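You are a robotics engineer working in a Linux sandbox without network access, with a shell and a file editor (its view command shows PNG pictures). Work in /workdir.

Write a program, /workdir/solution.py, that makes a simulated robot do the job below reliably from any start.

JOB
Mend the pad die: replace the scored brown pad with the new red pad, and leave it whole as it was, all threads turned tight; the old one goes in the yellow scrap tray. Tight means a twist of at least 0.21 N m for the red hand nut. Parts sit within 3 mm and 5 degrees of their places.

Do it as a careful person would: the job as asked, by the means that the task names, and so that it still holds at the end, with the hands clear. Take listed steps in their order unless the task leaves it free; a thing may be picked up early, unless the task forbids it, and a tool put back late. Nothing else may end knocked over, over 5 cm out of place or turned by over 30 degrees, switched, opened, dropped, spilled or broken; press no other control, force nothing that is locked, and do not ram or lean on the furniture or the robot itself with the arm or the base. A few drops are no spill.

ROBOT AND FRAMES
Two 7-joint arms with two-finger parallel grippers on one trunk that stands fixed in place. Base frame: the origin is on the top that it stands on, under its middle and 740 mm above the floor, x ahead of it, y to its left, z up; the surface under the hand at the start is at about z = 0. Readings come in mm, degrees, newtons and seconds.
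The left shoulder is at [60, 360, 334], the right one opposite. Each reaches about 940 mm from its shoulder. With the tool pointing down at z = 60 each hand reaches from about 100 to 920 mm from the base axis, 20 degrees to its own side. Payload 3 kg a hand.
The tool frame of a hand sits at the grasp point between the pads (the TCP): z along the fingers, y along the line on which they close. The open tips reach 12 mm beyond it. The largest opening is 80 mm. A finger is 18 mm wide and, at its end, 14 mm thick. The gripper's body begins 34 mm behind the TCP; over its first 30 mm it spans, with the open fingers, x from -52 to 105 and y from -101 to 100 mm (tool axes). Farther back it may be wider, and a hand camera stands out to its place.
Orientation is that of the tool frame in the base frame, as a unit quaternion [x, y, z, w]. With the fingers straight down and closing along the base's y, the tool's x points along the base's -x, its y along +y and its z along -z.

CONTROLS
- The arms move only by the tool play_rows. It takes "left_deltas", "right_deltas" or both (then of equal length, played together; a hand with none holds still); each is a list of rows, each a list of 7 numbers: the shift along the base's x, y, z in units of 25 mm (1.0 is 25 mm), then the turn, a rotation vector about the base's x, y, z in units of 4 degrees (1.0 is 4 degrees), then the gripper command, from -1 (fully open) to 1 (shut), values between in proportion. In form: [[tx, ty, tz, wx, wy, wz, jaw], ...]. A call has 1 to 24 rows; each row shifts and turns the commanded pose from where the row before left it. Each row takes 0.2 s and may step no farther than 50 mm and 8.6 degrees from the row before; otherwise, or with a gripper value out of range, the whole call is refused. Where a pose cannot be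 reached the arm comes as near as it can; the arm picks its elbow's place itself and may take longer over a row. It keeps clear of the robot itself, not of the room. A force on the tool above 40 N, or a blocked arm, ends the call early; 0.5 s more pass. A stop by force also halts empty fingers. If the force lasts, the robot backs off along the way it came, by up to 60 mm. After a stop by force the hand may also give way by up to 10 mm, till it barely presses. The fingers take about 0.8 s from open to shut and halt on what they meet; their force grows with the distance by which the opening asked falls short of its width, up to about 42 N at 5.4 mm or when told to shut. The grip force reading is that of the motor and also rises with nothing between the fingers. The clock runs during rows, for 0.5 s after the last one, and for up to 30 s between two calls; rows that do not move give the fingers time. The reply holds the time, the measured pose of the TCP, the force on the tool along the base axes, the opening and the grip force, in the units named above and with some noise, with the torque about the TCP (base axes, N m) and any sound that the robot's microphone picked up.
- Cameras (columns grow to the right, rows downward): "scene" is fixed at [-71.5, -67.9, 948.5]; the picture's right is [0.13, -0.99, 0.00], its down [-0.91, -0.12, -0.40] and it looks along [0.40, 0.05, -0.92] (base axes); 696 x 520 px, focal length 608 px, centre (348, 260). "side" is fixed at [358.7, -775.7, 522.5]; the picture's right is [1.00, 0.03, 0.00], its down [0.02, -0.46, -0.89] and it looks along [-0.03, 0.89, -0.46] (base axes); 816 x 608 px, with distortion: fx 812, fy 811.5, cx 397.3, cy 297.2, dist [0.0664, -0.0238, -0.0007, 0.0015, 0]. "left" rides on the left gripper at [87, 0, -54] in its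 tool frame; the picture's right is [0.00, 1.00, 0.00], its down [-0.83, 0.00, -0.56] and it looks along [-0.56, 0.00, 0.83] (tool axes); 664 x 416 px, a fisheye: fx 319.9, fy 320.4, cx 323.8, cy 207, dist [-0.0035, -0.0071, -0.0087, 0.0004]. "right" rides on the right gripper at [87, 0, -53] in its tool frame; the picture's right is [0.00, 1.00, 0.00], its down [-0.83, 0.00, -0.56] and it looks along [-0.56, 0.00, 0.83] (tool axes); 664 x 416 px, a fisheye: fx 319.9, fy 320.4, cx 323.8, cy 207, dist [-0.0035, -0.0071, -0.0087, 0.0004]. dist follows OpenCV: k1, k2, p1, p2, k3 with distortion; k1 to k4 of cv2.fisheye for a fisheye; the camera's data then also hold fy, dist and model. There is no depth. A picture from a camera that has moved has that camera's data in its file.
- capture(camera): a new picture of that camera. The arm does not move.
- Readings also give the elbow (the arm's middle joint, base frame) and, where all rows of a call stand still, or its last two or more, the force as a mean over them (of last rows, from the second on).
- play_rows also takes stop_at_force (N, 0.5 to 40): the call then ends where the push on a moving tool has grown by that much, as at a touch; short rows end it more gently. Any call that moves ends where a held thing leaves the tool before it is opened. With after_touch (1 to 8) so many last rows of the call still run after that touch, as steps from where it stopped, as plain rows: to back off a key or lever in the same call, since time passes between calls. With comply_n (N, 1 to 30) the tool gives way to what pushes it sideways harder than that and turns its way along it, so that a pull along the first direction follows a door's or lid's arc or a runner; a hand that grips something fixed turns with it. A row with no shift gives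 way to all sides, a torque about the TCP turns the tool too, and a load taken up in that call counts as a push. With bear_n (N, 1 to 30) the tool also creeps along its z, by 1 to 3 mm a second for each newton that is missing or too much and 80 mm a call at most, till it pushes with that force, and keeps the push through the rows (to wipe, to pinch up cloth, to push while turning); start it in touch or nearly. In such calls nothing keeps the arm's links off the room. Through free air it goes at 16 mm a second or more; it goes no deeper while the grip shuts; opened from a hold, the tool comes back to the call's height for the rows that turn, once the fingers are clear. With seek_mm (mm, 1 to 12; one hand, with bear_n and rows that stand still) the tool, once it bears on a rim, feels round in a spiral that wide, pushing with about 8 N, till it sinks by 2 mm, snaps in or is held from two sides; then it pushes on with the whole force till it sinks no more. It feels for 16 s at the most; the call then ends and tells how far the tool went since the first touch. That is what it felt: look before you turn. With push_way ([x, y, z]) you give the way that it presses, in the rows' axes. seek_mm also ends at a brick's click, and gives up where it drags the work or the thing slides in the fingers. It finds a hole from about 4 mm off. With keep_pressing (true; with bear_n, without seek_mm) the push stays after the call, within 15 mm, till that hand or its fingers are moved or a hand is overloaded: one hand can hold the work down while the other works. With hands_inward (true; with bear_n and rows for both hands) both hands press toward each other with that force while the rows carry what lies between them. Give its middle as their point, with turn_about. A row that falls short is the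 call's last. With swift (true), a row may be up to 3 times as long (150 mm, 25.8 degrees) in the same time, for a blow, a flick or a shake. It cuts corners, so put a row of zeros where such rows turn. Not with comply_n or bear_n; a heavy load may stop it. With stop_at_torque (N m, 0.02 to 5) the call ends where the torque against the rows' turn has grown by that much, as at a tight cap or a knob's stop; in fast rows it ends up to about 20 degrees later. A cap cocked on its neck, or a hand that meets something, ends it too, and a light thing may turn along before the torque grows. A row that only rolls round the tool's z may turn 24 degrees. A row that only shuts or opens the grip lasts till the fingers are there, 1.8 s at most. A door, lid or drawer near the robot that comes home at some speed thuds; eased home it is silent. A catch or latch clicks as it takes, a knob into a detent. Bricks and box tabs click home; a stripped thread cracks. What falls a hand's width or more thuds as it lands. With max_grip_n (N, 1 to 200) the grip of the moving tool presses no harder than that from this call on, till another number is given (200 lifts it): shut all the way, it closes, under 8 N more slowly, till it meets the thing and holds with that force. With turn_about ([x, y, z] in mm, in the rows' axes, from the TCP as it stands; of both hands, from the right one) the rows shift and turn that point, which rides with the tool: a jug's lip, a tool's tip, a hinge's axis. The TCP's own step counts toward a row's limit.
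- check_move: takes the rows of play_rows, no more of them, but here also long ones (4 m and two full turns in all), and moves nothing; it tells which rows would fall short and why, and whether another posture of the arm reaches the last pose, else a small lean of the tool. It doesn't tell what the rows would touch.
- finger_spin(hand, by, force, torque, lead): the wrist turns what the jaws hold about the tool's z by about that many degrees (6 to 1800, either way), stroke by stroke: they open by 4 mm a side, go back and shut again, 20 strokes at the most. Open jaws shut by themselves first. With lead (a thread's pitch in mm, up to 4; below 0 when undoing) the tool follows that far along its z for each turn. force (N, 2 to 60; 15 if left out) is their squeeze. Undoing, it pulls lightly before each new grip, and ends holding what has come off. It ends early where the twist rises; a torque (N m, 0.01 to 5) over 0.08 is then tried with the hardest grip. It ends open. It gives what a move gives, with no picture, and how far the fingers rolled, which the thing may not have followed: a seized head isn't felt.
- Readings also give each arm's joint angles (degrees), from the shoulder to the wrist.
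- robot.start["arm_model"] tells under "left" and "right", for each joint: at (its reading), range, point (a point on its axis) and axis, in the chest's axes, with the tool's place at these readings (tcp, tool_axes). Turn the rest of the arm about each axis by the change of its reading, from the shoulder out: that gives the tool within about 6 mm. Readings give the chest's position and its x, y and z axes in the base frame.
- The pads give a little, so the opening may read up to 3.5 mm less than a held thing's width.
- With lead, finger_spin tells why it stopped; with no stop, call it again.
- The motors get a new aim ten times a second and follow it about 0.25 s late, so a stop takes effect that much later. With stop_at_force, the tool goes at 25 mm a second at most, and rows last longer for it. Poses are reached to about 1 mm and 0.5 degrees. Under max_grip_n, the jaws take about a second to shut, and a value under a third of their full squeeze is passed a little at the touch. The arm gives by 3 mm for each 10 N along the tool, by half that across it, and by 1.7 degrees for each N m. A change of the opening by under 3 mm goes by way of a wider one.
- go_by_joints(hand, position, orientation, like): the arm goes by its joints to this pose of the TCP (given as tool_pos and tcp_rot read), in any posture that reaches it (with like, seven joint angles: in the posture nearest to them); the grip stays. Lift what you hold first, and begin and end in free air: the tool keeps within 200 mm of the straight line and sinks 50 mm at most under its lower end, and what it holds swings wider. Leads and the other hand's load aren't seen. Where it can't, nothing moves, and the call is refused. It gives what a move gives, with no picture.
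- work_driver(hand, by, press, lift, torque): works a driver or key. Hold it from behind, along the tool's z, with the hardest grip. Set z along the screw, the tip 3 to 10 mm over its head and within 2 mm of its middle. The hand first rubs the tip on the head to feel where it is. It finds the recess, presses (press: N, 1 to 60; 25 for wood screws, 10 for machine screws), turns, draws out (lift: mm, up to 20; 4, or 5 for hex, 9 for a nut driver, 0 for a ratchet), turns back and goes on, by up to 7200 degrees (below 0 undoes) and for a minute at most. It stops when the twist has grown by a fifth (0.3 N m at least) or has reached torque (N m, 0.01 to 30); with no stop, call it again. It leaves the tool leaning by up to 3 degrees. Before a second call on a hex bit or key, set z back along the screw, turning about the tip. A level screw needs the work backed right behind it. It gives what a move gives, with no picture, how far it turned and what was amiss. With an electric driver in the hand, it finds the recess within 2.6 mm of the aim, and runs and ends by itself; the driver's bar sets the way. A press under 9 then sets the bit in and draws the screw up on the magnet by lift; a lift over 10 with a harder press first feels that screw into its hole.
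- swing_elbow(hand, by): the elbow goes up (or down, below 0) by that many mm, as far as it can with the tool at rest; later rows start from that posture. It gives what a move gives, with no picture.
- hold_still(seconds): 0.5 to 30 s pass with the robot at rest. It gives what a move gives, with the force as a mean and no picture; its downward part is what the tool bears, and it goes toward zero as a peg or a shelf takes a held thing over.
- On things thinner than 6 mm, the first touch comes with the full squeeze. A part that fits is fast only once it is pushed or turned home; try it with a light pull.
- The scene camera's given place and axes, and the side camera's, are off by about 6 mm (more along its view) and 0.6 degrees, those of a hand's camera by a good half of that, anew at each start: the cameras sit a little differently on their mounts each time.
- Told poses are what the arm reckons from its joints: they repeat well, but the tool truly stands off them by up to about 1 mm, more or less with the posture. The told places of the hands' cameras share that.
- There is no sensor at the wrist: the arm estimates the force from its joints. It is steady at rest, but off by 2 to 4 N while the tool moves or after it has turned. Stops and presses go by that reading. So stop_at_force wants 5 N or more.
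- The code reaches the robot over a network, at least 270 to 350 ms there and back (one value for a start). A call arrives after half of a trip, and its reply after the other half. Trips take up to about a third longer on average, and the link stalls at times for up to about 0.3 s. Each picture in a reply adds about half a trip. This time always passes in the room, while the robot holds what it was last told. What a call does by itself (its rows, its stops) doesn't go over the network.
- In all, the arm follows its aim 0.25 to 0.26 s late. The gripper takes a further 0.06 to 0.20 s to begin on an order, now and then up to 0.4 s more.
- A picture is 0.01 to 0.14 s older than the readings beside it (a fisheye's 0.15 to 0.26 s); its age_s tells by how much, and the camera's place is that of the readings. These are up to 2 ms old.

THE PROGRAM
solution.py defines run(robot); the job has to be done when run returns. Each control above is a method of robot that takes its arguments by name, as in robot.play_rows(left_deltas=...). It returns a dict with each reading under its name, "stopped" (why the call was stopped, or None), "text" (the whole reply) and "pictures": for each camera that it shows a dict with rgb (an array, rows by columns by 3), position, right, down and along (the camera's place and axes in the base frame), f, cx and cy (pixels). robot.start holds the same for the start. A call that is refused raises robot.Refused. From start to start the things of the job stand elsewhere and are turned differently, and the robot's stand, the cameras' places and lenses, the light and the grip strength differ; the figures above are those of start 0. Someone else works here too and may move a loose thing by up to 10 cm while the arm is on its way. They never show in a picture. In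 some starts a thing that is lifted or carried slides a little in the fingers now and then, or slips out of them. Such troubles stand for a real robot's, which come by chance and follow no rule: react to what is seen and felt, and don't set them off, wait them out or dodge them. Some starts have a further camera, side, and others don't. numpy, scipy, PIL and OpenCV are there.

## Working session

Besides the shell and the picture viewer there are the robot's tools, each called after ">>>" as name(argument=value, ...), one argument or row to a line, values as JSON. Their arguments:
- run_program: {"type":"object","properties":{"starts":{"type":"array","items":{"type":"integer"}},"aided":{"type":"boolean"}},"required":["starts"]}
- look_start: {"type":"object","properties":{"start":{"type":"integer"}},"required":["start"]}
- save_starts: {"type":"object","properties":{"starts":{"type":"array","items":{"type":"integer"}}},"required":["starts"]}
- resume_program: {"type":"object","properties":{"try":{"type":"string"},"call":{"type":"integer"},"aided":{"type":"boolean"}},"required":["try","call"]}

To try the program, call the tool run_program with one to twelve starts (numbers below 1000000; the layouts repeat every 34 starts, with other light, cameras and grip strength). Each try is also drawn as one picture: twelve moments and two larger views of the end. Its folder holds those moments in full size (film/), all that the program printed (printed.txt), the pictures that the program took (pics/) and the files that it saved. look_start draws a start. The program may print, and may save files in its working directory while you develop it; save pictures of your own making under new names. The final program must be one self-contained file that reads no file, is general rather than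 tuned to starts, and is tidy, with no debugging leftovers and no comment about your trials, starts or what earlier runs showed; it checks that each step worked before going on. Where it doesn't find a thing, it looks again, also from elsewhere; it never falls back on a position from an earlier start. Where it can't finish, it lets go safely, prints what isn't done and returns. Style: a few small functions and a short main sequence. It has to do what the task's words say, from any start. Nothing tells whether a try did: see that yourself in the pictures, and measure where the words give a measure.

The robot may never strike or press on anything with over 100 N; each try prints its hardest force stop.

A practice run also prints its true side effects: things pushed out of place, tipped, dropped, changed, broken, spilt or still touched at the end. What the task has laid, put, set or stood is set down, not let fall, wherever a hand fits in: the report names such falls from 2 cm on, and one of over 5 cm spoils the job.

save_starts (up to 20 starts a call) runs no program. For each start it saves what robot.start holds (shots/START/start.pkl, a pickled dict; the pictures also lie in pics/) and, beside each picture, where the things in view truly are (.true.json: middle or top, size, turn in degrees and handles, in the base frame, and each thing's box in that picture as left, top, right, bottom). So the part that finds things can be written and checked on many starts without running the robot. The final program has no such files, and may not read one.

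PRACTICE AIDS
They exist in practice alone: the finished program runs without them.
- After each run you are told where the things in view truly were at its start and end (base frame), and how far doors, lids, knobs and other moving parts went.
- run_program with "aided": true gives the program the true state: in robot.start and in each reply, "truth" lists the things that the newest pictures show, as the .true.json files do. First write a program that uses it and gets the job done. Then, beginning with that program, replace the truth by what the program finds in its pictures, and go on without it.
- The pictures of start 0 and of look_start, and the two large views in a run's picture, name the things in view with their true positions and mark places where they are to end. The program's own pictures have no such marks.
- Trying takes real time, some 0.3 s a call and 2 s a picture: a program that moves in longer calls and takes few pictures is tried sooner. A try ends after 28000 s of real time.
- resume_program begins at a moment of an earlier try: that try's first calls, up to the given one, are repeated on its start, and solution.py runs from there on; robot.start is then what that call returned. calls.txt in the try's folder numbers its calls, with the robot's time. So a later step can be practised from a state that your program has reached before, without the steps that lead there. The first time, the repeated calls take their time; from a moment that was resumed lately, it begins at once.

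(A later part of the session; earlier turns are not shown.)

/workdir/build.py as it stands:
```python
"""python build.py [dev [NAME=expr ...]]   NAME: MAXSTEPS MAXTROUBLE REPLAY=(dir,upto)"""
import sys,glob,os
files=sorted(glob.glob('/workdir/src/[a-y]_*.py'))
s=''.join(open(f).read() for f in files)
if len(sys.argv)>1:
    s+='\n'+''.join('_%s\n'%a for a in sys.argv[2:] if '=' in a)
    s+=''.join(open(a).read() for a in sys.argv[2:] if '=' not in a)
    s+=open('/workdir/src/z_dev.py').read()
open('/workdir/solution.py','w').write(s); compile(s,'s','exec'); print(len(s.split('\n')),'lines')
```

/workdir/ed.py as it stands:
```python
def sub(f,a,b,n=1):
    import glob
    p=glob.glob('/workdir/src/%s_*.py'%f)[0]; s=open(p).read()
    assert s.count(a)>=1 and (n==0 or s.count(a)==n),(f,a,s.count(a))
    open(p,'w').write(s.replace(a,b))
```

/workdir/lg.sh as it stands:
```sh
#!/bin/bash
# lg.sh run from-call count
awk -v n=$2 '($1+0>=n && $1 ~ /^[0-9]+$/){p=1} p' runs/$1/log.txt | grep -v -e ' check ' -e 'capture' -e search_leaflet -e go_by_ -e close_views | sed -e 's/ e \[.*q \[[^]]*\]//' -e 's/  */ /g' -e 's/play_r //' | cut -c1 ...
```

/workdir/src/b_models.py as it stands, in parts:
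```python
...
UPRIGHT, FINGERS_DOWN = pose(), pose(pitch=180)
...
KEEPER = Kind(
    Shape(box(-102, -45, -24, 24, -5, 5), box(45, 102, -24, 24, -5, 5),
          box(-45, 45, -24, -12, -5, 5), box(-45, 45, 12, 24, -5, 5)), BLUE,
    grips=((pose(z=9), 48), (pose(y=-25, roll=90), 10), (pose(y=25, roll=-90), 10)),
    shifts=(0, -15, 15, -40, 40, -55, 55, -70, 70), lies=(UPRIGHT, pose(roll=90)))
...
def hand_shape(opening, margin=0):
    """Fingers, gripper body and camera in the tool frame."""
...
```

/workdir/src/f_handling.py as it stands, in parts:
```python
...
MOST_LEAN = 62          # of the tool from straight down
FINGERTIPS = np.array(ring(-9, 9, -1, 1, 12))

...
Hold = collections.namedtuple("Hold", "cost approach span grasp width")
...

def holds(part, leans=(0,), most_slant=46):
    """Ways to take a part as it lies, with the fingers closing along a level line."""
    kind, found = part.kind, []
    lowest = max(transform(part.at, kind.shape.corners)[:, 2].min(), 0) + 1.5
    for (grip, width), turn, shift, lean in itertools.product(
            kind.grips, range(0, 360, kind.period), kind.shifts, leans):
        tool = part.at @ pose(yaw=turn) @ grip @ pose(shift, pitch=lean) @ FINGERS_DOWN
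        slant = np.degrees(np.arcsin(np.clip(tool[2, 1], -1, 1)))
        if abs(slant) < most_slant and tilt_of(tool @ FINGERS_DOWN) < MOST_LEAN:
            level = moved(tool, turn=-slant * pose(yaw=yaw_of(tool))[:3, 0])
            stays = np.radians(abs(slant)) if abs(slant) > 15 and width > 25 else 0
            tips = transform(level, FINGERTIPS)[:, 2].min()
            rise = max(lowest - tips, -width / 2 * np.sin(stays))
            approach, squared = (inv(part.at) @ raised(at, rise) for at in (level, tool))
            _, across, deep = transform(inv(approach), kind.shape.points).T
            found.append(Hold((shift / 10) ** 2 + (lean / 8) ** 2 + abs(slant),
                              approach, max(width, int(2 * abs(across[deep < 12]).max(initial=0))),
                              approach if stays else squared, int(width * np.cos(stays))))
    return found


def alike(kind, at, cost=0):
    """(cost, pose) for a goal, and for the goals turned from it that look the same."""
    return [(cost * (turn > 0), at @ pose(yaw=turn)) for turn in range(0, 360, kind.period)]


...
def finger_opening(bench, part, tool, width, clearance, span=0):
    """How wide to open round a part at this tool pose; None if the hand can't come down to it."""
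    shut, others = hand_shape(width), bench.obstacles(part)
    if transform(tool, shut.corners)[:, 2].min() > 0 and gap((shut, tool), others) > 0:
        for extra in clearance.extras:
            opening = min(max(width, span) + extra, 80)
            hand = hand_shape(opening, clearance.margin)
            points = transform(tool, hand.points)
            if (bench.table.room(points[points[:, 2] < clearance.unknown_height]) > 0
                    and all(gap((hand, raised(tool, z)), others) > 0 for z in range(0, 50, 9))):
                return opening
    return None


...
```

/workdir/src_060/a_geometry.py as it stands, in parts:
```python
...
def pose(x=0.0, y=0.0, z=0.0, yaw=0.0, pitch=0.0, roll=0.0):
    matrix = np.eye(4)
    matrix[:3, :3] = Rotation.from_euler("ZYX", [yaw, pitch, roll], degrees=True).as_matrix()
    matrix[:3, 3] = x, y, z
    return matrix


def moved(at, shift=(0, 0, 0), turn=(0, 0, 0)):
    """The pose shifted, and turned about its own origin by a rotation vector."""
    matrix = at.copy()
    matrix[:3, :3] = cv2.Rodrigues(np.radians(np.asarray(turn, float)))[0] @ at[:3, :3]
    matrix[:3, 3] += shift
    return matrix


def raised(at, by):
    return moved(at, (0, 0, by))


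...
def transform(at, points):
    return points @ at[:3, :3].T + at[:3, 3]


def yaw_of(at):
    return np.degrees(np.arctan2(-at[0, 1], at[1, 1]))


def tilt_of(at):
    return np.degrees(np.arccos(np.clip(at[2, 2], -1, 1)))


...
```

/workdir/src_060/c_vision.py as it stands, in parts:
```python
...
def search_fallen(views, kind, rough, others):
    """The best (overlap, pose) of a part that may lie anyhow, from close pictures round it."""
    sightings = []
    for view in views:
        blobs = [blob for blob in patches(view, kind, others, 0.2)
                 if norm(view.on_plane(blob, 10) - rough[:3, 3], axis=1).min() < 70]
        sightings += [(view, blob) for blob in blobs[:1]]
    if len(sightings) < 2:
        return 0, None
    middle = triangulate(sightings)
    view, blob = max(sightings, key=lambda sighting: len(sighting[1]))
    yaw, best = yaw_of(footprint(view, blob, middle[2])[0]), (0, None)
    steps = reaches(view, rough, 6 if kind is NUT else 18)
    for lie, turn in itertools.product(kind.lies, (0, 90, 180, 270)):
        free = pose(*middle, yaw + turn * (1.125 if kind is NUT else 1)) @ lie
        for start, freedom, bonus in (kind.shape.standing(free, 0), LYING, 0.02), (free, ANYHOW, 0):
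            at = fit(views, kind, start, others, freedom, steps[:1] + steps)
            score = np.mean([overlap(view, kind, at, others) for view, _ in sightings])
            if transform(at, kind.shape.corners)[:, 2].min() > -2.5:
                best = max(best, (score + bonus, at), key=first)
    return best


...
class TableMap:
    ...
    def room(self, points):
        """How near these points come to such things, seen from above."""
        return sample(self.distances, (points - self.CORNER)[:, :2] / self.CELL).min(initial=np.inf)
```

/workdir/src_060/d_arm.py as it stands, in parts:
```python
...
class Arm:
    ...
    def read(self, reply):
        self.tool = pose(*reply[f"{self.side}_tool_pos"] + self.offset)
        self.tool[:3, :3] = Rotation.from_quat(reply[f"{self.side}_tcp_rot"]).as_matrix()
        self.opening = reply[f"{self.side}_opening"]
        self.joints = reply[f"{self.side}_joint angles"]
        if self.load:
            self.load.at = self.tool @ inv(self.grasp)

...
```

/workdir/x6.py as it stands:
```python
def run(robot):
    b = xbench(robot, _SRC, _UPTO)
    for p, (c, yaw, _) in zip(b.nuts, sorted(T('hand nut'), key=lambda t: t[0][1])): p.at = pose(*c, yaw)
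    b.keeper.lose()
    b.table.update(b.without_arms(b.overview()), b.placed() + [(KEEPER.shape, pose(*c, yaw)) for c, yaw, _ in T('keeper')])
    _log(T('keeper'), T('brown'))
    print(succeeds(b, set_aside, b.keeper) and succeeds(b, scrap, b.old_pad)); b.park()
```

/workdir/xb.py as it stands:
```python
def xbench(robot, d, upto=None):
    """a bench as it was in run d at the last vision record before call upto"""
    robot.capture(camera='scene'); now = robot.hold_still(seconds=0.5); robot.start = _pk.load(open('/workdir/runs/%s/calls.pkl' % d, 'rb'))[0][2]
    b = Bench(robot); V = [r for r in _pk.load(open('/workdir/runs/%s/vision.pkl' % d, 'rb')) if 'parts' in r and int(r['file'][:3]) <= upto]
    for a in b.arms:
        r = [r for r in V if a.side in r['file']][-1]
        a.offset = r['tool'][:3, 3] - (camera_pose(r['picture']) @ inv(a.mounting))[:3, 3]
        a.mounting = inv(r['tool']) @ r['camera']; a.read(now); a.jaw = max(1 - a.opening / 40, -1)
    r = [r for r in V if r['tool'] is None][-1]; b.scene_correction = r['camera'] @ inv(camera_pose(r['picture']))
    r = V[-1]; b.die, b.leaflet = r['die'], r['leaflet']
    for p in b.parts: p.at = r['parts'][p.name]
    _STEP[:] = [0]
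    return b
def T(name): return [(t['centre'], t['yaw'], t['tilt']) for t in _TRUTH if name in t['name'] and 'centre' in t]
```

```bash
cd /workdir && for r in $(ls runs | tail -2); do echo == $r; ./lg.sh $r 0 400 | grep -v -e 'seen_at \(red\|scrap\|left\|right\)' | head -60; done
```

```text
== 069_start295
[([361.0, 40.0, 63.0], -88.0, 45)] [([355.0, 40.0, 48.0], -90.0, 0)]
===== set_aside ['keeper plate']
8 t417 r 22 [381.8 46.5 120. ] [-23.2 -0.2 0. ] o 80.0 F [ 0 -4 6] 
11 t422 r 16 [381.3 47.6 119.8] [56.6 0.3 0.2] o 80.0 F [-1 -1 5] 
14 t427 r 16 [381.6 47.2 120.1] [136.9 0.1 -0. ] o 80.0 F [0 0 1] 
17 t432 r 15 [381.7 47.8 119.5] [-143.2 0.1 -0.2] o 80.0 F [ 0 -1 0] 
 search_fallen 0.94 [360.5 38.7 62.7] y91.4 t45.7 ERR [-0.5 -1.3 -0.3] y-0.6 truetilt 45 (3.9s)
 hunt keeper plate [360.5 38.7 62.7] y-88.6 t45.7 ERR [-0.5 -1.3 -0.3] y-0.6 truetilt 45 (4.5s)
19 t441 r 19 [331.3 111. 330. ] [105. -0.4 0.3] o 80.0 F [ 1 -2 2] 
 choose None (0.9s)
 choose None (3.9s)
 choose None (0.0s)
 choose keeper plate left approach [55. 9.8 -0.5] y-0.1 t45.7 o73 goal [220. 0. 20.8] y-135.1 t45.7 (2.4s)
24 t469 l 11 [365.8 -14.9 115.7] [-88.8 -0.2 -0. ] o 73.2 F [1 0 0] 
 seen_at keeper plate [363.1 39.6 62.7] y-88.6 t45.7 ov 0.87 ERR [ 2.1 -0.4 -0.3] y-0.6 truetilt 45 (0.1s)
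26 t474 l 17 {'stop_at_force': 6} [369.2 -14.8 55. ] [-88.8 -0.2 -0. ] o 73.2 F [0 0 0] 
 seen_at keeper plate None ov 0.00 TRUE [([361.0, 40.0, 63.0], -88.0, 45)] (0.2s)
 still_there keeper plate False shown 0.54/0.55 (0.2s)
28 t476 l 3 [369. -14.6 115.5] [-88.8 -0.2 -0. ] o 73.2 F [ 0 2 -1] 
 choose keeper plate left approach [-55. 9.6 -0.4] y-0.1 t45.7 o73 goal [220. -60. 20.8] y-90.1 t45.7 (1.7s)
31 t485 l 8 [365.4 95.4 115.3] [-88.5 -0.1 0.1] o 73.2 F [ 0 0 -1] 
 seen_at keeper plate [363.3 38.4 62.7] y-88.8 t45.7 ov 0.92 ERR [ 2.3 -1.6 -0.3] y-0.8 truetilt 45 (0.1s)
33 t490 l 16 {'stop_at_force': 6} [366.4 94.7 55.5] [-88.5 -0.1 0.1] o 73.2 F [ 0 -1 0] 
 seen_at keeper plate [362.8 38.2 62.7] y-89.0 t45.7 ov 0.74 ERR [ 1.8 -1.8 -0.3] y-1.0 truetilt 45 (0.2s)
 still_there keeper plate True shown 0.39/0.39 (0.2s)
35 t492 l 2 [366.8 94.8 56. ] [-88.5 -0. 0.2] o 24.8 F [ 2 -1 1] 
36 t494 l 2 [366.7 94.7 54.8] [-88.7 -0.1 -0.2] o 73.5 F [ 0 -1 0] 
37 t495 l 3 [366.9 95.2 115.2] [-88.7 -0.1 -0.2] o 73.5 F [1 0 1] 
PRINT Trouble: the fingers did not close rightly on the keeper plate.
38 t499 l 13 [ 327.8 -109.3 330.3] [-105. 0.1 0.1] o 73.5 F [0 0 0] 
44 t512 r 22 [380.8 47. 119.6] [-23.2 -0.2 0.2] o 80.0 F [ 0 -3 3] 
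47 t517 r 16 [381.7 47.3 120. ] [56.5 0.2 -0.1] o 80.0 F [-1 -2 3] 
50 t522 r 16 [381.5 47.3 119.8] [136.8 -0.2 0.3] o 80.0 F [0 1 1] 
53 t526 r 16 [381.4 47.7 119.8] [-143.2 0.3 -0. ] o 80.0 F [-1 0 2] 
 search_fallen 0.94 [359.9 38.7 62.9] y91.0 t134.4 ERR [-1.1 -0.3 -0.1] y-0.0 truetilt 45 (4.4s)
 hunt keeper plate [359.9 38.7 62.9] y91.0 t134.4 ERR [-1.1 -0.3 -0.1] y-0.0 truetilt 45 (5.0s)
55 t536 r 19 [331.6 110.3 329.5] [105.2 0.1 -0.2] o 80.0 F [ 0 -1 2] 
 choose None (0.0s)
 choose None (0.1s)
 choose None (0.0s)
 choose None (6.9s)
71 t595 r 10 [360. 93.5 121.9] [100. 0.1 0.2] o 3.0 F [ 0 -1 1] 
 seen_at keeper plate [360.6 38.7 62.9] y91.0 t134.4 ov 0.91 ERR [-0.4 -0.3 -0.1] y0.0 truetilt 45 (0.1s)
 still_there keeper plate True shown 0.57/0.62 (0.1s)
73 t598 r 12 {'stop_at_force': 6} [360.2 94.2 95.5] [100. -0.2 -0. ] o 3.0 F [0 1 1] ["stopped in row 8 (right hand): the force on the tool changed by as much as was asked; the commanded pose now lies
74 t600 r 2 [360.3 94.8 135.7] [100. -0.2 -0.1] o 3.0 F [-1 0 0] 
75 t602 r 10 [330.9 110.5 329.5] [104.9 0.1 0.2] o 3.0 F [0 0 0] 
81 t616 r 22 [382.1 47.6 120.8] [-23.1 -0.2 -0.2] o 80.0 F [ 2 -3 4] 
84 t621 r 16 [381.9 47.9 119.9] [57. 0.1 0.1] o 80.0 F [ 0 -1 2] 
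87 t626 r 15 [381.7 47.5 119. ] [136.7 -0.1 0. ] o 80.0 F [0 1 0] 
90 t631 r 16 [382.2 47.7 119.4] [-143.4 0.2 0.1] o 80.0 F [-2 1 0] 
 search_fallen 0.95 [360.5 39. 62.8] y91.0 t45.7 ERR [-0.5 -1. -0.2] y-0.0 truetilt 45 (4.3s)
 hunt keeper plate [360.5 39. 62.8] y91.0 t45.7 ERR [-0.5 -1. -0.2] y-0.0 truetilt 45 (4.9s)
92 t640 r 19 [331.1 110.7 330.5] [105.3 -0.4 0. ] o 80.0 F [ 1 1 -1] 
 choose None (0.8s)
 choose None (3.7s)
 choose None (0.0s)
 choose keeper plate right approach [55. -9.7 -0.4] y-0.2 t45.7 o73 goal [220. -60. 20.9] y89.9 t45.7 (2.3s)
97 t668 r 10 [367.1 94. 115.4] [91. -0. 0.2] o 73.1 F [-1 -1 0] 
 seen_at keeper plate [360.7 38.9 62.8] y91.0 t45.7 ov 0.90 ERR [-0.3 -1.1 -0.2] y-0.0 truetilt 45 (0.1s)
== 070_start295
[([389.0, 39.0, 30.0], -88.0, 90)] [([356.0, 40.0, 50.0], -90.0, 6)]
===== set_aside ['keeper plate']
8 t584 r 22 [400.6 44.1 119.9] [-25.1 -0. -0.2] o 80.0 F [ 1 -4 4] 
11 t589 r 16 [401.6 43.5 119.6] [54.9 0.1 0.1] o 80.0 F [ 0 -1 3] 
14 t594 r 16 [401.6 43.8 119.6] [134.7 -0.1 0.1] o 80.0 F [ 0 -2 0] 
17 t599 r 16 [400.6 43.8 120. ] [-145.1 0. -0.1] o 80.0 F [-1 0 1] 
 search_fallen 0.94 [387.8 38.6 30.1] y73.2 t89.7 ERR [-1.2 -0.4 0.1] y-18.8 truetilt 90 (4.1s)
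 hunt keeper plate [387.8 38.6 30.1] y-106.8 t89.7 ERR [-1.2 -0.4 0.1] y-18.8 truetilt 90 (4.7s)
19 t608 r 19 [331.8 110.9 329.9] [105.3 -0.4 0.3] o 80.0 F [-1 -1 2] 
 choose None (0.0s)
 choose None (0.1s)
 choose keeper plate left approach [ 55. -25. 0.] y0.1 t89.7 o30 goal [387.8 38.6 70.1] y-106.8 t89.7 (0.5s)
24 t626 l 11 [387.1 -14.4 115. ] [-88.1 -0.6 -0.1] o 29.6 F [ 0 -1 0] 
 seen_at keeper plate [390.3 38.8 30.1] y-106.9 t89.7 ov 0.92 ERR [ 1.3 -0.2 0.1] y-18.9 truetilt 90 (0.1s)
26 t631 l 16 {'stop_at_force': 6} [389.8 -15.3 55.4] [-87.7 0.3 -0.3] o 29.6 F [0 2 0] 
 seen_at keeper plate [390.8 38.4 30.1] y-107.0 t89.7 ov 0.96 ERR [ 1.8 -0.6 0.1] y-19.0 truetilt 90 (0.1s)
 still_there keeper plate True shown 0.64/0.66 (0.1s)
28 t633 l 2 [389.7 -15.4 55.5] [-87.7 0.3 -0.3] o 9.8 F [0 2 0] 
29 t636 l 10 {'stop_at_force': 20} [390. -15.8 95.6] [-87.7 0.1 -0.2] o 9.8 F [ 0 -1 -2] 
 check_hold keeper plate in tool [-51.8 0. -25.9] y90.0 t90.0 ov 0.97 ERR [ 2.1 -4.1 -0.2] y-57.2 truetilt 90 (0.1s)
31 t640 l 16 [ 327.8 -108.3 330. ] [-105.1 -0.1 -0.1] o 9.8 F [ 0 -2 -3] 
32 t642 r 2 [ 510. -359.5 500.3] [0. 0. 0.1] o 68.0 F [ 0 -5 3] 
 check_hold keeper plate in tool [-52.2 0. -25.6] y90.0 t90.0 ov 0.97 ERR [-0.1 0.1 0. ] y3.0 truetilt 38 (0.1s)
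36 t656 r 20 {'stop_at_force': 8} [532.1 -99.7 431.9] [ 0.6 30.6 45.8] o 68.0 F [-1 -4 1] 
37 t657 r 2 [ 532. -100.6 431.6] [ 0.5 30.6 45.8] o 47.8 F [ 1 -4 2] 
38 t659 l 2 [434.7 -15.6 431.7] [150.1 4.2 52.2] o 29.8 F [ 1 -1 -1] 
39 t663 l 20 [477.3 69.4 504.8] [150.1 4.2 52.2] o 29.8 F [ 1 -2 -1] 
 check_hold keeper plate in tool [-45. -0. -55.9] y-180.0 t45.0 ov 0.96 ERR [-1.6 -0.7 0.8] y-0.8 truetilt 45 (0.1s)
 choose keeper plate right approach [-71.3 -0. 7.7] y180.0 t45.0 o47 goal [220. -60. 10.] y-90.1 t0.0 (0.0s)
44 t681 r 19 [221.4 11.7 57.2] [89.3 44.8 -0.5] o 47.8 F [ 2 2 -3] 
 check_hold keeper plate in tool [-45.2 -0. -55.8] y-180.0 t45.3 ov 0.96 ERR [-1.2 -1.2 0.7] y-0.3 truetilt 1 (0.1s)
46 t683 r 2 [221.5 11.7 49.2] [89.9 45.5 0.2] o 47.8 F [ 2 2 -4] 
47 t686 r 10 {'stop_at_force': 6} [221.7 12.1 17.2] [90.1 45.3 0.4] o 47.8 F [-2 0 2] 
48 t688 r 2 [221.7 12.1 17.3] [90.1 45.3 0.4] o 67.9 F [-1 0 2] 
49 t689 r 3 [221.1 12.5 77.8] [90.1 45.3 0.4] o 67.9 F [0 2 0] 
50 t692 r 13 [332. 110.8 329.6] [105.2 0.2 -0.5] o 67.9 F [-3 0 0] 
56 t706 l 22 [219.5 -57.2 120.3] [126.4 -0.2 -0.2] o 80.0 F [ 0 -1 0] 
59 t711 l 15 [218.5 -57.7 120.3] [-154. -0.1 -0. ] o 80.0 F [ 1 -3 -1] 
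62 t716 l 16 [219.2 -57.8 119.5] [-73.7 0.3 -0.1] o 80.0 F [ 1 -1 0] 
65 t720 l 16 [219.4 -57.6 119.8] [ 6. -0.1 0.5] o 80.0 F [-1 2 1] 
 search_fallen 0.99 [223.1 -59.6 5. ] y90.0 t0.0 ERR [ 2.1 -0.6 0. ] y0.0 truetilt 0 (3.9s)
 hunt keeper plate [223.1 -59.6 5. ] y-90.0 t0.0 ERR [ 2.1 -0.6 0. ] y0.0 truetilt 0 (4.4s)
67 t730 l 19 [ 328.1 -109.2 330.6] [-105. -0. -0.3] o 80.0 F [ 0 -2 -1] 
 choose keeper plate left approach [0. 0. 9.] y-0.0 t0.0 o68 goal [220. -60. 5.] y-90.1 t0.0 (0.1s)
72 t744 l 12 [221.3 -58.4 74.2] [-90.3 -0.2 -0.2] o 68.0 F [1 0 0] 
 seen_at keeper plate [223.3 -60. 5. ] y-90.1 t0.0 ov 0.95 ERR [ 2.3 -1. 0. ] y-0.1 truetilt 0 (0.1s)
74 t748 l 17 {'stop_at_force': 6} [220.8 -58.8 13.6] [-90.3 -0.2 -0.2] o 68.0 F [-1 1 0] 
 seen_at keeper plate [223.3 -60.4 5. ] y-90.1 t0.0 ov 0.94 ERR [ 2.3 -1.4 0. ] y-0.1 truetilt 0 (0.1s)
 still_there keeper plate True shown 0.79/0.79 (0.1s)
76 t751 l 2 [220.8 -58.8 13.7] [-89.8 -0.1 -0.2] o 47.7 F [-1 0 1] 
77 t754 l 10 {'stop_at_force': 20} [220.8 -58.6 53.2] [-89.8 -0.2 -0.2] o 47.7 F [-1 0 -3] 
 check_hold keeper plate in tool [ 0.5 -0. -8.5] y0.0 t0.5 ov 0.94 ERR [ 2.1 -1.2 -0.2] y0.2 truetilt 0 (0.1s)
 choose keeper plate left approach [-0.4 0. 8.5] y-0.0 t0.5 o47 goal [220. -60. 5.] y-90.1 t0.0 (0.0s)
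80 t761 l 6 [217.8 -58.4 54.1] [-90.3 0.4 0.1] o 47.7 F [ 0 -1 -2] 
 check_hold keeper plate in tool [ 0.5 -0. -8.5] y0.0 t0.5 ov 0.94 ERR [ 2.1 -1.9 0.7] y-0.3 truetilt 1 (0.1s)
82 t763 l 2 [217.7 -58.4 45.4] [-90.3 0.9 -0.1] o 47.7 F [ 0 -1 -2] 
83 t765 l 9 {'stop_at_force': 6} [217.5 -59.3 13.9] [-89.8 0.2 0. ] o 47.7 F [0 1 0] 
84 t767 l 2 [217.4 -59.4 13.8] [-89.8 0.7 -0.1] o 67.7 F [1 1 0] 
85 t768 l 3 [217.8 -58.8 73.1] [-89.8 0.2 0. ] o 67.7 F [ 0 2 -1] 
 seen_at keeper plate [219.6 -60.9 5. ] y-90.2 t0.0 ov 0.97 ERR [ 1.6 -1.9 0. ] y-0.2 truetilt 0 (0.1s)
```

```bash
cd /workdir && python - <<'EOF'
from ed import sub
s=open('src/f_handling.py').read()
a=s.index('def holds('); b=s.index('def alike(')
new='''def level_hold(cost, part, tool, width, slant):
    """The hold that comes of rolling a slanting tool pose until the fingers close level."""
    level = moved(tool, turn=-slant * pose(yaw=yaw_of(tool))[:3, 0])
    lasting = np.radians(abs(slant)) if abs(slant) > 15 and width > NARROW else 0
    floor = max(transform(part.at, part.kind.shape.corners)[:, 2].min(), 0) + 1.5
    rise = max(floor - transform(level, FINGERTIPS)[:, 2].min(), -width / 2 * np.sin(lasting))
    approach, squared = (inv(part.at) @ raised(at, rise) for at in (level, tool))
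    _, across, deep = transform(inv(approach), part.kind.shape.points).T
    return Hold(cost, approach, int(2 * abs(across[deep < 12]).max(initial=width / 2)),
                approach if lasting else squared, int(width * np.cos(lasting)))


def holds(part, leans=(0,), most_slant=46):
    """Ways to take a part as it lies."""
    kind, found = part.kind, []
    for (grip, width), turn, shift, lean in itertools.product(
            kind.grips, range(0, 360, kind.period), kind.shifts, leans):
        grasp = pose(yaw=turn) @ grip @ pose(shift, pitch=lean) @ FINGERS_DOWN
        tool = part.at @ grasp
        slant = np.degrees(np.arcsin(np.clip(tool[2, 1], -1, 1)))
        cost = (shift / 10) ** 2 + (lean / 8) ** 2 + abs(slant)
        if tilt_of(tool @ FINGERS_DOWN) < MOST_LEAN:
            if kind is KEEPER and abs(slant) > 15:
                found.append(Hold(cost, grasp, width + 8, grasp, width))
            if abs(slant) < (most_slant if width > NARROW else 46):
                found.append(level_hold(cost, part, tool, width, slant))
    return found


'''
open('src/f_handling.py','w').write(s[:a]+new+s[b:])
sub('f','''FINGERTIPS = np''','''NARROW = 25             # the fingers square a part up to this width, however it slants
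FINGERTIPS = np''')
sub('f','''            if (bench.table.room(points[points[:, 2] < clearance.unknown_height]) > 0
''','''            if (transform(tool, hand_shape(opening).corners)[:, 2].min() > -0.5
                    and bench.table.room(points[points[:, 2] < clearance.unknown_height]) > 0
''')
sub('c','''            if transform(at, kind.shape.corners)[:, 2].min() > -2.5:
                best''','''            if transform(at, kind.shape.corners)[:, 2].min() > -2.5:
                at = at @ pose(roll=180 * (kind is KEEPER and tilt_of(at) > 90))
                best''')
EOF
python build.py dev MAXTROUBLE=4 "SRC='066_start295'" UPTO=999 xb.py x6.py
```

```text
1729 lines
```

>>> resume_program(
  try="061_start295",
  call=166,
  aided=true,
)

```text
start 295: the program ran to its end; ended at 528 s after 61 calls; force stops 0; side effects: none; picture: runs/071_start295/film.png
truly, at the start (base frame, mm): new red pad middle [318.0, -236.0, 20.0], turned 61.0 degrees; keeper plate middle [355.0, 40.0, 47.0], turned -90.0 degrees; red hand nut middle [355.0, 126.0, 59.0], turned -90.0 degrees; red hand nut middle [355.0, -46.0, 59.0], turned -90.0 degrees; scored brown pad middle [355.0, 40.0, 48.0], turned -90.0 degrees; yellow scrap tray top [315.0, 211.0, 4.0], turned -157.0 degrees; pad die leaflet middle [598.0, 18.0, 133.0], turned -85.0 degrees; yellow scrap tray middle [315.0, 211.0, 15.0], turned -157.0 degrees; blue banded die middle [250.0, -330.0, 32.0], turned -90.0 degrees; green banded die middle [250.0, -406.0, 32.0], turned -90.0 degrees; die set-up leaflet middle [624.0, -580.0, 133.0], turned -90.0 degrees
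truly, at the end (base frame, mm): new red pad middle [318.0, -236.0, 20.0], turned 61.0 degrees; keeper plate middle [218.0, -28.0, 5.0], turned -90.0 degrees; red hand nut middle [190.0, 120.0, 7.0], turned 0.0 degrees; red hand nut middle [130.0, -121.0, 7.0], turned -1.0 degrees; scored brown pad middle [319.0, 210.0, 24.0], turned -156.0 degrees; yellow scrap tray top [315.0, 211.0, 4.0], turned -157.0 degrees
True
```

```bash
cd /workdir && for r in $(ls runs | tail -1); do echo == $r; ./lg.sh $r 0 400 | grep -v -e 'seen_at \(red\|scrap\|left\|right\)' | head -34; done
```

```text
== 071_start295
[([361.0, 40.0, 63.0], -88.0, 45)] [([355.0, 40.0, 48.0], -90.0, 0)]
===== set_aside ['keeper plate']
8 t417 r 22 [382. 47.2 119.5] [-23.5 0. 0. ] o 80.0 F [ 0 -5 7] 
11 t422 r 16 [382. 47.1 119.3] [56.8 -0.2 0.1] o 80.0 F [-1 -1 5] 
14 t427 r 16 [381.2 47.8 119.8] [136.7 0. 0.1] o 80.0 F [0 0 1] 
17 t432 r 16 [381.9 47.3 120. ] [-143.2 0.3 -0.1] o 80.0 F [-1 -2 0] 
 search_fallen 0.94 [360.5 38.8 62.7] y91.4 t45.7 ERR [-0.5 -1.2 -0.3] y-0.6 truetilt 45 (4.6s)
 hunt keeper plate [360.5 38.8 62.7] y-88.6 t45.7 ERR [-0.5 -1.2 -0.3] y-0.6 truetilt 45 (5.2s)
19 t442 r 20 [331.3 110.6 329.7] [105. -0.2 -0.1] o 80.0 F [-2 -1 2] 
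 choose keeper plate left approach [55. 0. 9.] y-0.0 t0.0 o76 goal [220. -30. 5.] y-90.1 t0.0 (0.6s)
24 t457 l 13 [366.4 -14.8 128.9] [-88.4 0.1 -45.7] o 76.2 F [ 2 -1 -1] 
 seen_at keeper plate [364.3 39.8 62.7] y-88.4 t45.7 ov 0.93 ERR [ 3.3 -0.2 -0.3] y-0.4 truetilt 45 (0.1s)
26 t461 l 16 {'stop_at_force': 6} [370.3 -14. 69.3] [-88.4 0.1 -45.7] o 76.2 F [0 1 0] 
 seen_at keeper plate [363.9 38.1 62.7] y-88.7 t45.7 ov 0.92 ERR [ 2.9 -1.9 -0.3] y-0.7 truetilt 45 (0.1s)
 still_there keeper plate True shown 0.66/0.67 (0.1s)
28 t464 l 2 [370. -14. 69.7] [-88.4 -0.3 -45.7] o 47.8 F [-1 2 3] 
29 t467 l 10 {'stop_at_force': 20} [370.1 -14.3 109.2] [-88.4 -0.1 -45.7] o 47.8 F [ 0 -1 -1] 
 check_hold keeper plate in tool [-52.3 -0. -9.4] y-0.0 t0.6 ov 0.97 ERR [ 2.3 -2.2 0.5] y-0.6 truetilt 45 (0.1s)
 choose keeper plate left approach [52.2 0. 10. ] y0.0 t0.6 o47 goal [220. -30. 5.] y-90.1 t0.0 (0.1s)
32 t475 l 15 [217.6 -81.2 55.1] [-90.3 -0.7 -0.1] o 47.8 F [-2 0 -1] 
 check_hold keeper plate in tool [-52.2 -0. -9.8] y-0.0 t0.4 ov 0.97 ERR [ 2.2 -2.2 0.7] y-0.3 truetilt 1 (0.1s)
34 t478 l 2 [217.3 -80.7 46.7] [-89.8 -0.3 0.3] o 47.8 F [-2 -1 0] 
35 t480 l 9 {'stop_at_force': 6} [218. -81.2 15.9] [-90.2 -0.6 -0.3] o 47.8 F [ 1 1 -2] 
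36 t482 l 2 [218. -81.2 15.8] [-90.2 -0.6 -0.3] o 67.9 F [ 2 1 -1] 
37 t483 l 3 [218. -80.8 75.3] [-90.2 -0.6 -0.3] o 67.9 F [1 1 0] 
 seen_at keeper plate [220.5 -29.2 5. ] y-90.2 t0.0 ov 0.98 ERR [ 2.5 -1.2 0. ] y-0.2 truetilt 0 (0.1s)
 succeeds True (16.4s)
===== scrap ['brown pad']
39 t487 l 12 [ 328.2 -109.3 330.2] [-105.1 0. 0.2] o 67.9 F [ 0 0 -1] 
 seen_at keeper plate [220.3 -27.6 5. ] y-90.3 t0.0 ov 0.93 ERR [2.3 0.4 0. ] y-0.3 truetilt 0 (0.1s)
 choose brown pad right approach [-0. 0. 13.] y180.0 t0.0 o42 goal [317.8 209. 24. ] y-155.6 t0.0 (0.1s)
45 t499 r 11 [357. 40.5 120.8] [89.8 0. 0.3] o 42.0 F [-2 -2 2] 
 seen_at brown pad [352.8 38.9 48. ] y-91.0 t0.0 ov 0.94 ERR [-2.2 -1.1 0. ] y-1.0 truetilt 0 (0.1s)
47 t504 r 17 {'stop_at_force': 6} [353.4 39.2 61.1] [89. -0.1 -0.2] o 42.0 F [ 0 1 -2] 
```

```bash
cd /workdir && python build.py dev MAXTROUBLE=9 DROP=0.35
```

```text
1707 lines
```

>>> run_program(
  starts=[181,182,183,184,185,186,187,188,189,190,191,192],
  aided=true,
)

```text
start 181: the program ran to its end; ended at 1019 s after 430 calls; force stops 0; side effects: none; picture: runs/072_start181/film.png
truly, at the start (base frame, mm): new red pad middle [451.0, 82.0, 20.0], turned 10.0 degrees; keeper plate middle [355.0, 40.0, 47.0], turned -90.0 degrees; red hand nut middle [355.0, 126.0, 59.0], turned -90.0 degrees; red hand nut middle [355.0, -46.0, 59.0], turned -90.0 degrees; scored brown pad middle [355.0, 40.0, 48.0], turned -90.0 degrees; yellow scrap tray top [324.0, 218.0, 4.0], turned -147.0 degrees; pad die leaflet middle [618.0, 61.0, 133.0], turned -90.0 degrees; yellow scrap tray middle [324.0, 218.0, 15.0], turned -147.0 degrees
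truly, at the end (base frame, mm): new red pad middle [355.0, 40.0, 48.0], turned 90.0 degrees; keeper plate middle [355.0, 40.0, 47.0], turned -90.0 degrees; red hand nut middle [355.0, 126.0, 59.0], turned 84.0 degrees; red hand nut middle [355.0, -46.0, 59.0], turned 58.0 degrees; scored brown pad middle [335.0, 227.0, 24.0], turned 25.0 degrees; yellow scrap tray top [324.0, 218.0, 4.0], turned -147.0 degrees
Trouble: the right nut left the fingers.
Trouble: dropped left nut.
Trouble: dropped brown pad.
The die is mended.

start 182: the program ran to its end; ended at 1544 s after 643 calls; force stops 1, the hardest at 40 N; side effects: none; picture: runs/072_start182/film.png
truly, at the start (base frame, mm): new red pad middle [442.0, -72.0, 20.0], turned 59.0 degrees; keeper plate middle [355.0, -10.0, 47.0], turned -90.0 degrees; red hand nut middle [355.0, 76.0, 59.0], turned -90.0 degrees; red hand nut middle [355.0, -96.0, 59.0], turned -90.0 degrees; scored brown pad middle [355.0, -10.0, 48.0], turned -90.0 degrees; yellow scrap tray top [365.0, 215.0, 4.0], turned -90.0 degrees; pad die leaflet middle [617.0, 30.0, 133.0], turned -94.0 degrees; yellow scrap tray middle [365.0, 215.0, 15.0], turned -90.0 degrees; die set-up leaflet middle [624.0, -630.0, 133.0], turned -90.0 degrees
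truly, at the end (base frame, mm): new red pad middle [355.0, -10.0, 48.0], turned 90.0 degrees; keeper plate middle [355.0, -9.0, 47.0], turned -90.0 degrees; red hand nut middle [355.0, 76.0, 59.0], turned 34.0 degrees; red hand nut middle [355.0, -96.0, 59.0], turned -21.0 degrees; scored brown pad middle [365.0, 217.0, 24.0], turned -91.0 degrees; yellow scrap tray top [365.0, 215.0, 4.0], turned -90.0 degrees
Trouble: dropped right nut.
Trouble: dropped keeper plate.
Trouble: dropped brown pad.
Trouble: dropped keeper plate.
Trouble: dropped left nut.
The die is mended.

start 183: the program ran to its end; ended at 1827 s after 748 calls; force stops 0; side effects: none; picture: runs/072_start183/film.png
truly, at the start (base frame, mm): new red pad middle [153.0, -25.0, 20.0], turned -51.0 degrees; keeper plate middle [355.0, 40.0, 47.0], turned -90.0 degrees; red hand nut middle [355.0, 126.0, 59.0], turned -90.0 degrees; red hand nut middle [355.0, -46.0, 59.0], turned -90.0 degrees; scored brown pad middle [355.0, 40.0, 48.0], turned -90.0 degrees; yellow scrap tray top [365.0, 265.0, 4.0], turned -90.0 degrees; pad die leaflet middle [560.0, 132.0, 133.0], turned -86.0 degrees; yellow scrap tray middle [365.0, 265.0, 15.0], turned -90.0 degrees
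truly, at the end (base frame, mm): new red pad middle [355.0, 40.0, 48.0], turned 90.0 degrees; keeper plate middle [355.0, 40.0, 47.0], turned -90.0 degrees; red hand nut middle [355.0, 126.0, 59.0], turned -11.0 degrees; red hand nut middle [355.0, -46.0, 59.0], turned -170.0 degrees; scored brown pad middle [370.0, 268.0, 24.0], turned -92.0 degrees; yellow scrap tray top [365.0, 265.0, 4.0], turned -90.0 degrees
Trouble: dropped right nut.
Trouble: dropped keeper plate.
Trouble: the keeper plate left the fingers.
Trouble: dropped brown pad.
Trouble: dropped red pad.
Trouble: the red pad left the fingers.
Trouble: dropped keeper plate.
Trouble: dropped right nut.
The die is mended.

start 184: the program ran to its end; ended at 957 s after 396 calls; force stops 1, the hardest at 40 N; side effects: none; picture: runs/072_start184/film.png
truly, at the start (base frame, mm): new red pad middle [288.0, -199.0, 20.0], turned -139.0 degrees; keeper plate middle [305.0, -10.0, 47.0], turned -90.0 degrees; red hand nut middle [305.0, 76.0, 59.0], turned -90.0 degrees; red hand nut middle [305.0, -96.0, 59.0], turned -90.0 degrees; scored brown pad middle [305.0, -10.0, 48.0], turned -90.0 degrees; yellow scrap tray top [315.0, 215.0, 4.0], turned -90.0 degrees; pad die leaflet middle [487.0, -131.0, 133.0], turned -87.0 degrees; yellow scrap tray middle [315.0, 215.0, 15.0], turned -90.0 degrees; die set-up leaflet middle [574.0, -630.0, 133.0], turned -90.0 degrees
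truly, at the end (base frame, mm): new red pad middle [305.0, -10.0, 48.0], turned -90.0 degrees; keeper plate middle [305.0, -9.0, 47.0], turned -90.0 degrees; red hand nut middle [305.0, 76.0, 59.0], turned 86.0 degrees; red hand nut middle [305.0, -96.0, 59.0], turned -174.0 degrees; scored brown pad middle [315.0, 214.0, 24.0], turned -91.0 degrees; yellow scrap tray top [315.0, 215.0, 4.0], turned -90.0 degrees
Trouble: dropped left nut.
Trouble: the right arm stopped short: stopped in row 7 (right hand): the force on the tool passed its limit at 40 N (the readings are from after the stop); the commanded pose is now the measured one.
The die is mended.

start 185: the program ran to its end; ended at 921 s after 377 calls; force stops 0; side effects: none; picture: runs/072_start185/film.png
truly, at the start (base frame, mm): new red pad middle [319.0, -115.0, 20.0], turned 65.0 degrees; keeper plate middle [355.0, 90.0, 47.0], turned -90.0 degrees; red hand nut middle [355.0, 176.0, 59.0], turned -90.0 degrees; red hand nut middle [355.0, 4.0, 59.0], turned -90.0 degrees; scored brown pad middle [355.0, 90.0, 48.0], turned -90.0 degrees; yellow scrap tray top [371.0, 253.0, 4.0], turned -178.0 degrees; pad die leaflet middle [604.0, -7.0, 133.0], turned -91.0 degrees; yellow scrap tray middle [371.0, 253.0, 15.0], turned -178.0 degrees
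truly, at the end (base frame, mm): new red pad middle [355.0, 90.0, 48.0], turned 90.0 degrees; keeper plate middle [355.0, 90.0, 47.0], turned -90.0 degrees; red hand nut middle [355.0, 176.0, 59.0], turned -144.0 degrees; red hand nut middle [355.0, 4.0, 59.0], turned 105.0 degrees; scored brown pad middle [371.0, 254.0, 24.0], turned 3.0 degrees; yellow scrap tray top [371.0, 253.0, 4.0], turned -178.0 degrees
Trouble: dropped left nut.
The die is mended.

start 186: the program ran to its end; ended at 1352 s after 565 calls; force stops 1, the hardest at 40 N; side effects: none; picture: runs/072_start186/film.png
truly, at the start (base frame, mm): new red pad middle [224.0, -101.0, 20.0], turned -38.0 degrees; keeper plate middle [355.0, 90.0, 47.0], turned -90.0 degrees; red hand nut middle [355.0, 176.0, 59.0], turned -90.0 degrees; red hand nut middle [355.0, 4.0, 59.0], turned -90.0 degrees; scored brown pad middle [355.0, 90.0, 48.0], turned -90.0 degrees; yellow scrap tray top [365.0, 315.0, 4.0], turned -90.0 degrees; pad die leaflet middle [571.0, -20.0, 133.0], turned -88.0 degrees; yellow scrap tray middle [365.0, 315.0, 15.0], turned -90.0 degrees
truly, at the end (base frame, mm): new red pad middle [355.0, 90.0, 48.0], turned -90.0 degrees; keeper plate middle [355.0, 91.0, 47.0], turned -90.0 degrees; red hand nut middle [355.0, 176.0, 59.0], turned 80.0 degrees; red hand nut middle [355.0, 4.0, 59.0], turned -76.0 degrees; scored brown pad middle [368.0, 315.0, 24.0], turned -90.0 degrees; yellow scrap tray top [365.0, 315.0, 4.0], turned -90.0 degrees
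Trouble: the keeper plate left the fingers.
Trouble: dropped red pad.
Trouble: dropped right nut.
Trouble: the right nut left the fingers.
Trouble: dropped left nut.
The die is mended.

start 187: the program ran to its end; ended at 1144 s after 477 calls; force stops 0; side effects: none; picture: runs/072_start187/film.png
truly, at the start (base frame, mm): new red pad middle [160.0, -117.0, 20.0], turned -94.0 degrees; keeper plate middle [355.0, -60.0, 47.0], turned -90.0 degrees; red hand nut middle [355.0, 26.0, 59.0], turned -90.0 degrees; red hand nut middle [355.0, -146.0, 59.0], turned -90.0 degrees; scored brown pad middle [355.0, -60.0, 48.0], turned -90.0 degrees; yellow scrap tray top [365.0, 165.0, 4.0], turned -90.0 degrees; pad die leaflet middle [576.0, -84.0, 133.0], turned -94.0 degrees; blue banded die middle [250.0, -430.0, 32.0], turned -90.0 degrees; yellow scrap tray middle [365.0, 165.0, 15.0], turned -90.0 degrees; green banded die middle [250.0, -506.0, 32.0], turned -90.0 degrees
truly, at the end (base frame, mm): new red pad middle [355.0, -60.0, 48.0], turned -90.0 degrees; keeper plate middle [356.0, -61.0, 47.0], turned -90.0 degrees; red hand nut middle [355.0, 26.0, 59.0], turned 119.0 degrees; red hand nut middle [355.0, -146.0, 59.0], turned 12.0 degrees; scored brown pad middle [368.0, 169.0, 24.0], turned -90.0 degrees; yellow scrap tray top [365.0, 165.0, 4.0], turned -90.0 degrees
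Trouble: dropped red pad.
Trouble: dropped right nut.
Trouble: dropped left nut.
The die is mended.

start 188: the program ran to its end; ended at 1194 s after 492 calls; force stops 0; side effects: none; picture: runs/072_start188/film.png
truly, at the start (base frame, mm): new red pad middle [109.0, -45.0, 20.0], turned 19.0 degrees; keeper plate middle [305.0, 90.0, 47.0], turned -90.0 degrees; red hand nut middle [305.0, 176.0, 59.0], turned -90.0 degrees; red hand nut middle [305.0, 4.0, 59.0], turned -90.0 degrees; scored brown pad middle [305.0, 90.0, 48.0], turned -90.0 degrees; yellow scrap tray top [278.0, 262.0, 4.0], turned 14.0 degrees; pad die leaflet middle [530.0, 24.0, 133.0], turned -92.0 degrees; yellow scrap tray middle [278.0, 262.0, 15.0], turned 14.0 degrees
truly, at the end (base frame, mm): new red pad middle [305.0, 90.0, 48.0], turned -90.0 degrees; keeper plate middle [305.0, 91.0, 47.0], turned -90.0 degrees; red hand nut middle [305.0, 176.0, 59.0], turned -140.0 degrees; red hand nut middle [305.0, 4.0, 59.0], turned 29.0 degrees; scored brown pad middle [280.0, 262.0, 24.0], turned 14.0 degrees; yellow scrap tray top [278.0, 262.0, 4.0], turned 14.0 degrees
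Trouble: dropped left nut.
Trouble: dropped keeper plate.
Trouble: dropped left nut.
The die is mended.

start 189: the program ran to its end; ended at 1951 s after 786 calls; force stops 0; side effects: none; picture: runs/072_start189/film.png
truly, at the start (base frame, mm): new red pad middle [238.0, 25.0, 20.0], turned -160.0 degrees; keeper plate middle [355.0, -60.0, 47.0], turned -90.0 degrees; red hand nut middle [355.0, 26.0, 59.0], turned -90.0 degrees; red hand nut middle [355.0, -146.0, 59.0], turned -90.0 degrees; scored brown pad middle [355.0, -60.0, 48.0], turned -90.0 degrees; yellow scrap tray top [365.0, 165.0, 4.0], turned -90.0 degrees; pad die leaflet middle [540.0, 24.0, 133.0], turned -92.0 degrees; yellow scrap tray middle [365.0, 165.0, 15.0], turned -90.0 degrees; blue banded die middle [250.0, -430.0, 32.0], turned -90.0 degrees; green banded die middle [250.0, -506.0, 32.0], turned -90.0 degrees
truly, at the end (base frame, mm): new red pad middle [355.0, -60.0, 48.0], turned 90.0 degrees; keeper plate middle [355.0, -60.0, 47.0], turned -90.0 degrees; red hand nut middle [355.0, 26.0, 59.0], turned -26.0 degrees; red hand nut middle [355.0, -146.0, 59.0], turned 4.0 degrees; scored brown pad middle [367.0, 166.0, 24.0], turned -90.0 degrees; yellow scrap tray top [365.0, 165.0, 4.0], turned -90.0 degrees
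Trouble: dropped right nut.
Trouble: dropped left nut.
Trouble: dropped keeper plate.
Trouble: dropped red pad.
Trouble: the red pad cannot be passed on.
Trouble: the red pad left the fingers.
Trouble: the red pad cannot be passed on.
The die is mended.

start 190: the program ran to its end; ended at 808 s after 363 calls; force stops 0; side effects: none; picture: runs/072_start190/film.png
truly, at the start (base frame, mm): new red pad middle [379.0, -146.0, 20.0], turned -7.0 degrees; keeper plate middle [355.0, 40.0, 47.0], turned -90.0 degrees; red hand nut middle [355.0, 126.0, 59.0], turned -90.0 degrees; red hand nut middle [355.0, -46.0, 59.0], turned -90.0 degrees; scored brown pad middle [355.0, 40.0, 48.0], turned -90.0 degrees; yellow scrap tray top [365.0, 265.0, 4.0], turned -90.0 degrees; pad die leaflet middle [579.0, 70.0, 133.0], turned -101.0 degrees; yellow scrap tray middle [365.0, 265.0, 15.0], turned -90.0 degrees
truly, at the end (base frame, mm): new red pad middle [379.0, -146.0, 20.0], turned -7.0 degrees; keeper plate middle [220.0, 90.0, 5.0], turned -90.0 degrees; red hand nut middle [130.0, 120.0, 7.0], turned 0.0 degrees; red hand nut middle [249.0, -121.0, 7.0], turned 0.0 degrees; scored brown pad middle [364.0, 42.0, 55.0], turned -84.0 degrees; yellow scrap tray top [365.0, 265.0, 4.0], turned -90.0 degrees
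Trouble: dropped keeper plate.
Trouble: dropped brown pad.
Trouble: no hand has a clear way with the brown pad.
Trouble: no hand has a clear way with the brown pad.
Trouble: no hand has a clear way with the brown pad.
Trouble: no hand has a clear way with the brown pad.
Trouble: no hand has a clear way with the brown pad.
Not done: lay the brown pad in the tray; put in the red pad; put on the keeper plate; screw the right nut tight; screw the left nut tight; see that the brown pad is still in the tray

start 191: the program ran to its end; ended at 1424 s after 566 calls; force stops 0; side effects: none; picture: runs/072_start191/film.png
truly, at the start (base frame, mm): new red pad middle [208.0, -58.0, 20.0], turned -107.0 degrees; keeper plate middle [355.0, 40.0, 47.0], turned -90.0 degrees; red hand nut middle [355.0, 126.0, 59.0], turned -90.0 degrees; red hand nut middle [355.0, -46.0, 59.0], turned -90.0 degrees; scored brown pad middle [355.0, 40.0, 48.0], turned -90.0 degrees; yellow scrap tray top [354.0, 224.0, 4.0], turned -33.0 degrees; pad die leaflet middle [580.0, -13.0, 133.0], turned -86.0 degrees; yellow scrap tray middle [354.0, 224.0, 15.0], turned -33.0 degrees
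truly, at the end (base frame, mm): new red pad middle [355.0, 40.0, 48.0], turned -90.0 degrees; keeper plate middle [355.0, 40.0, 47.0], turned -90.0 degrees; red hand nut middle [355.0, 126.0, 59.0], turned 79.0 degrees; red hand nut middle [355.0, -46.0, 59.0], turned -119.0 degrees; scored brown pad middle [355.0, 221.0, 24.0], turned -33.0 degrees; yellow scrap tray top [354.0, 224.0, 4.0], turned -33.0 degrees
Trouble: dropped right nut.
Trouble: the right nut left the fingers.
Trouble: dropped left nut.
The die is mended.

start 192: the program ran to its end; ended at 1087 s after 459 calls; force stops 0; side effects: none; picture: runs/072_start192/film.png
truly, at the start (base frame, mm): new red pad middle [302.0, -232.0, 20.0], turned 106.0 degrees; keeper plate middle [355.0, -10.0, 47.0], turned -90.0 degrees; red hand nut middle [355.0, 76.0, 59.0], turned -90.0 degrees; red hand nut middle [355.0, -96.0, 59.0], turned -90.0 degrees; scored brown pad middle [355.0, -10.0, 48.0], turned -90.0 degrees; yellow scrap tray top [365.0, 215.0, 4.0], turned -90.0 degrees; pad die leaflet middle [605.0, 94.0, 133.0], turned -90.0 degrees; die set-up leaflet middle [624.0, -630.0, 133.0], turned -90.0 degrees; blue banded die middle [250.0, -380.0, 32.0], turned -90.0 degrees; green banded die middle [250.0, -456.0, 32.0], turned -90.0 degrees; yellow scrap tray middle [365.0, 215.0, 15.0], turned -90.0 degrees
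truly, at the end (base frame, mm): new red pad middle [355.0, -10.0, 48.0], turned 90.0 degrees; keeper plate middle [355.0, -10.0, 47.0], turned -90.0 degrees; red hand nut middle [355.0, 76.0, 59.0], turned 81.0 degrees; red hand nut middle [355.0, -96.0, 59.0], turned -26.0 degrees; scored brown pad middle [366.0, 218.0, 24.0], turned -90.0 degrees; yellow scrap tray top [365.0, 215.0, 4.0], turned -90.0 degrees
Trouble: dropped keeper plate.
Trouble: dropped right nut.
The die is mended.
```

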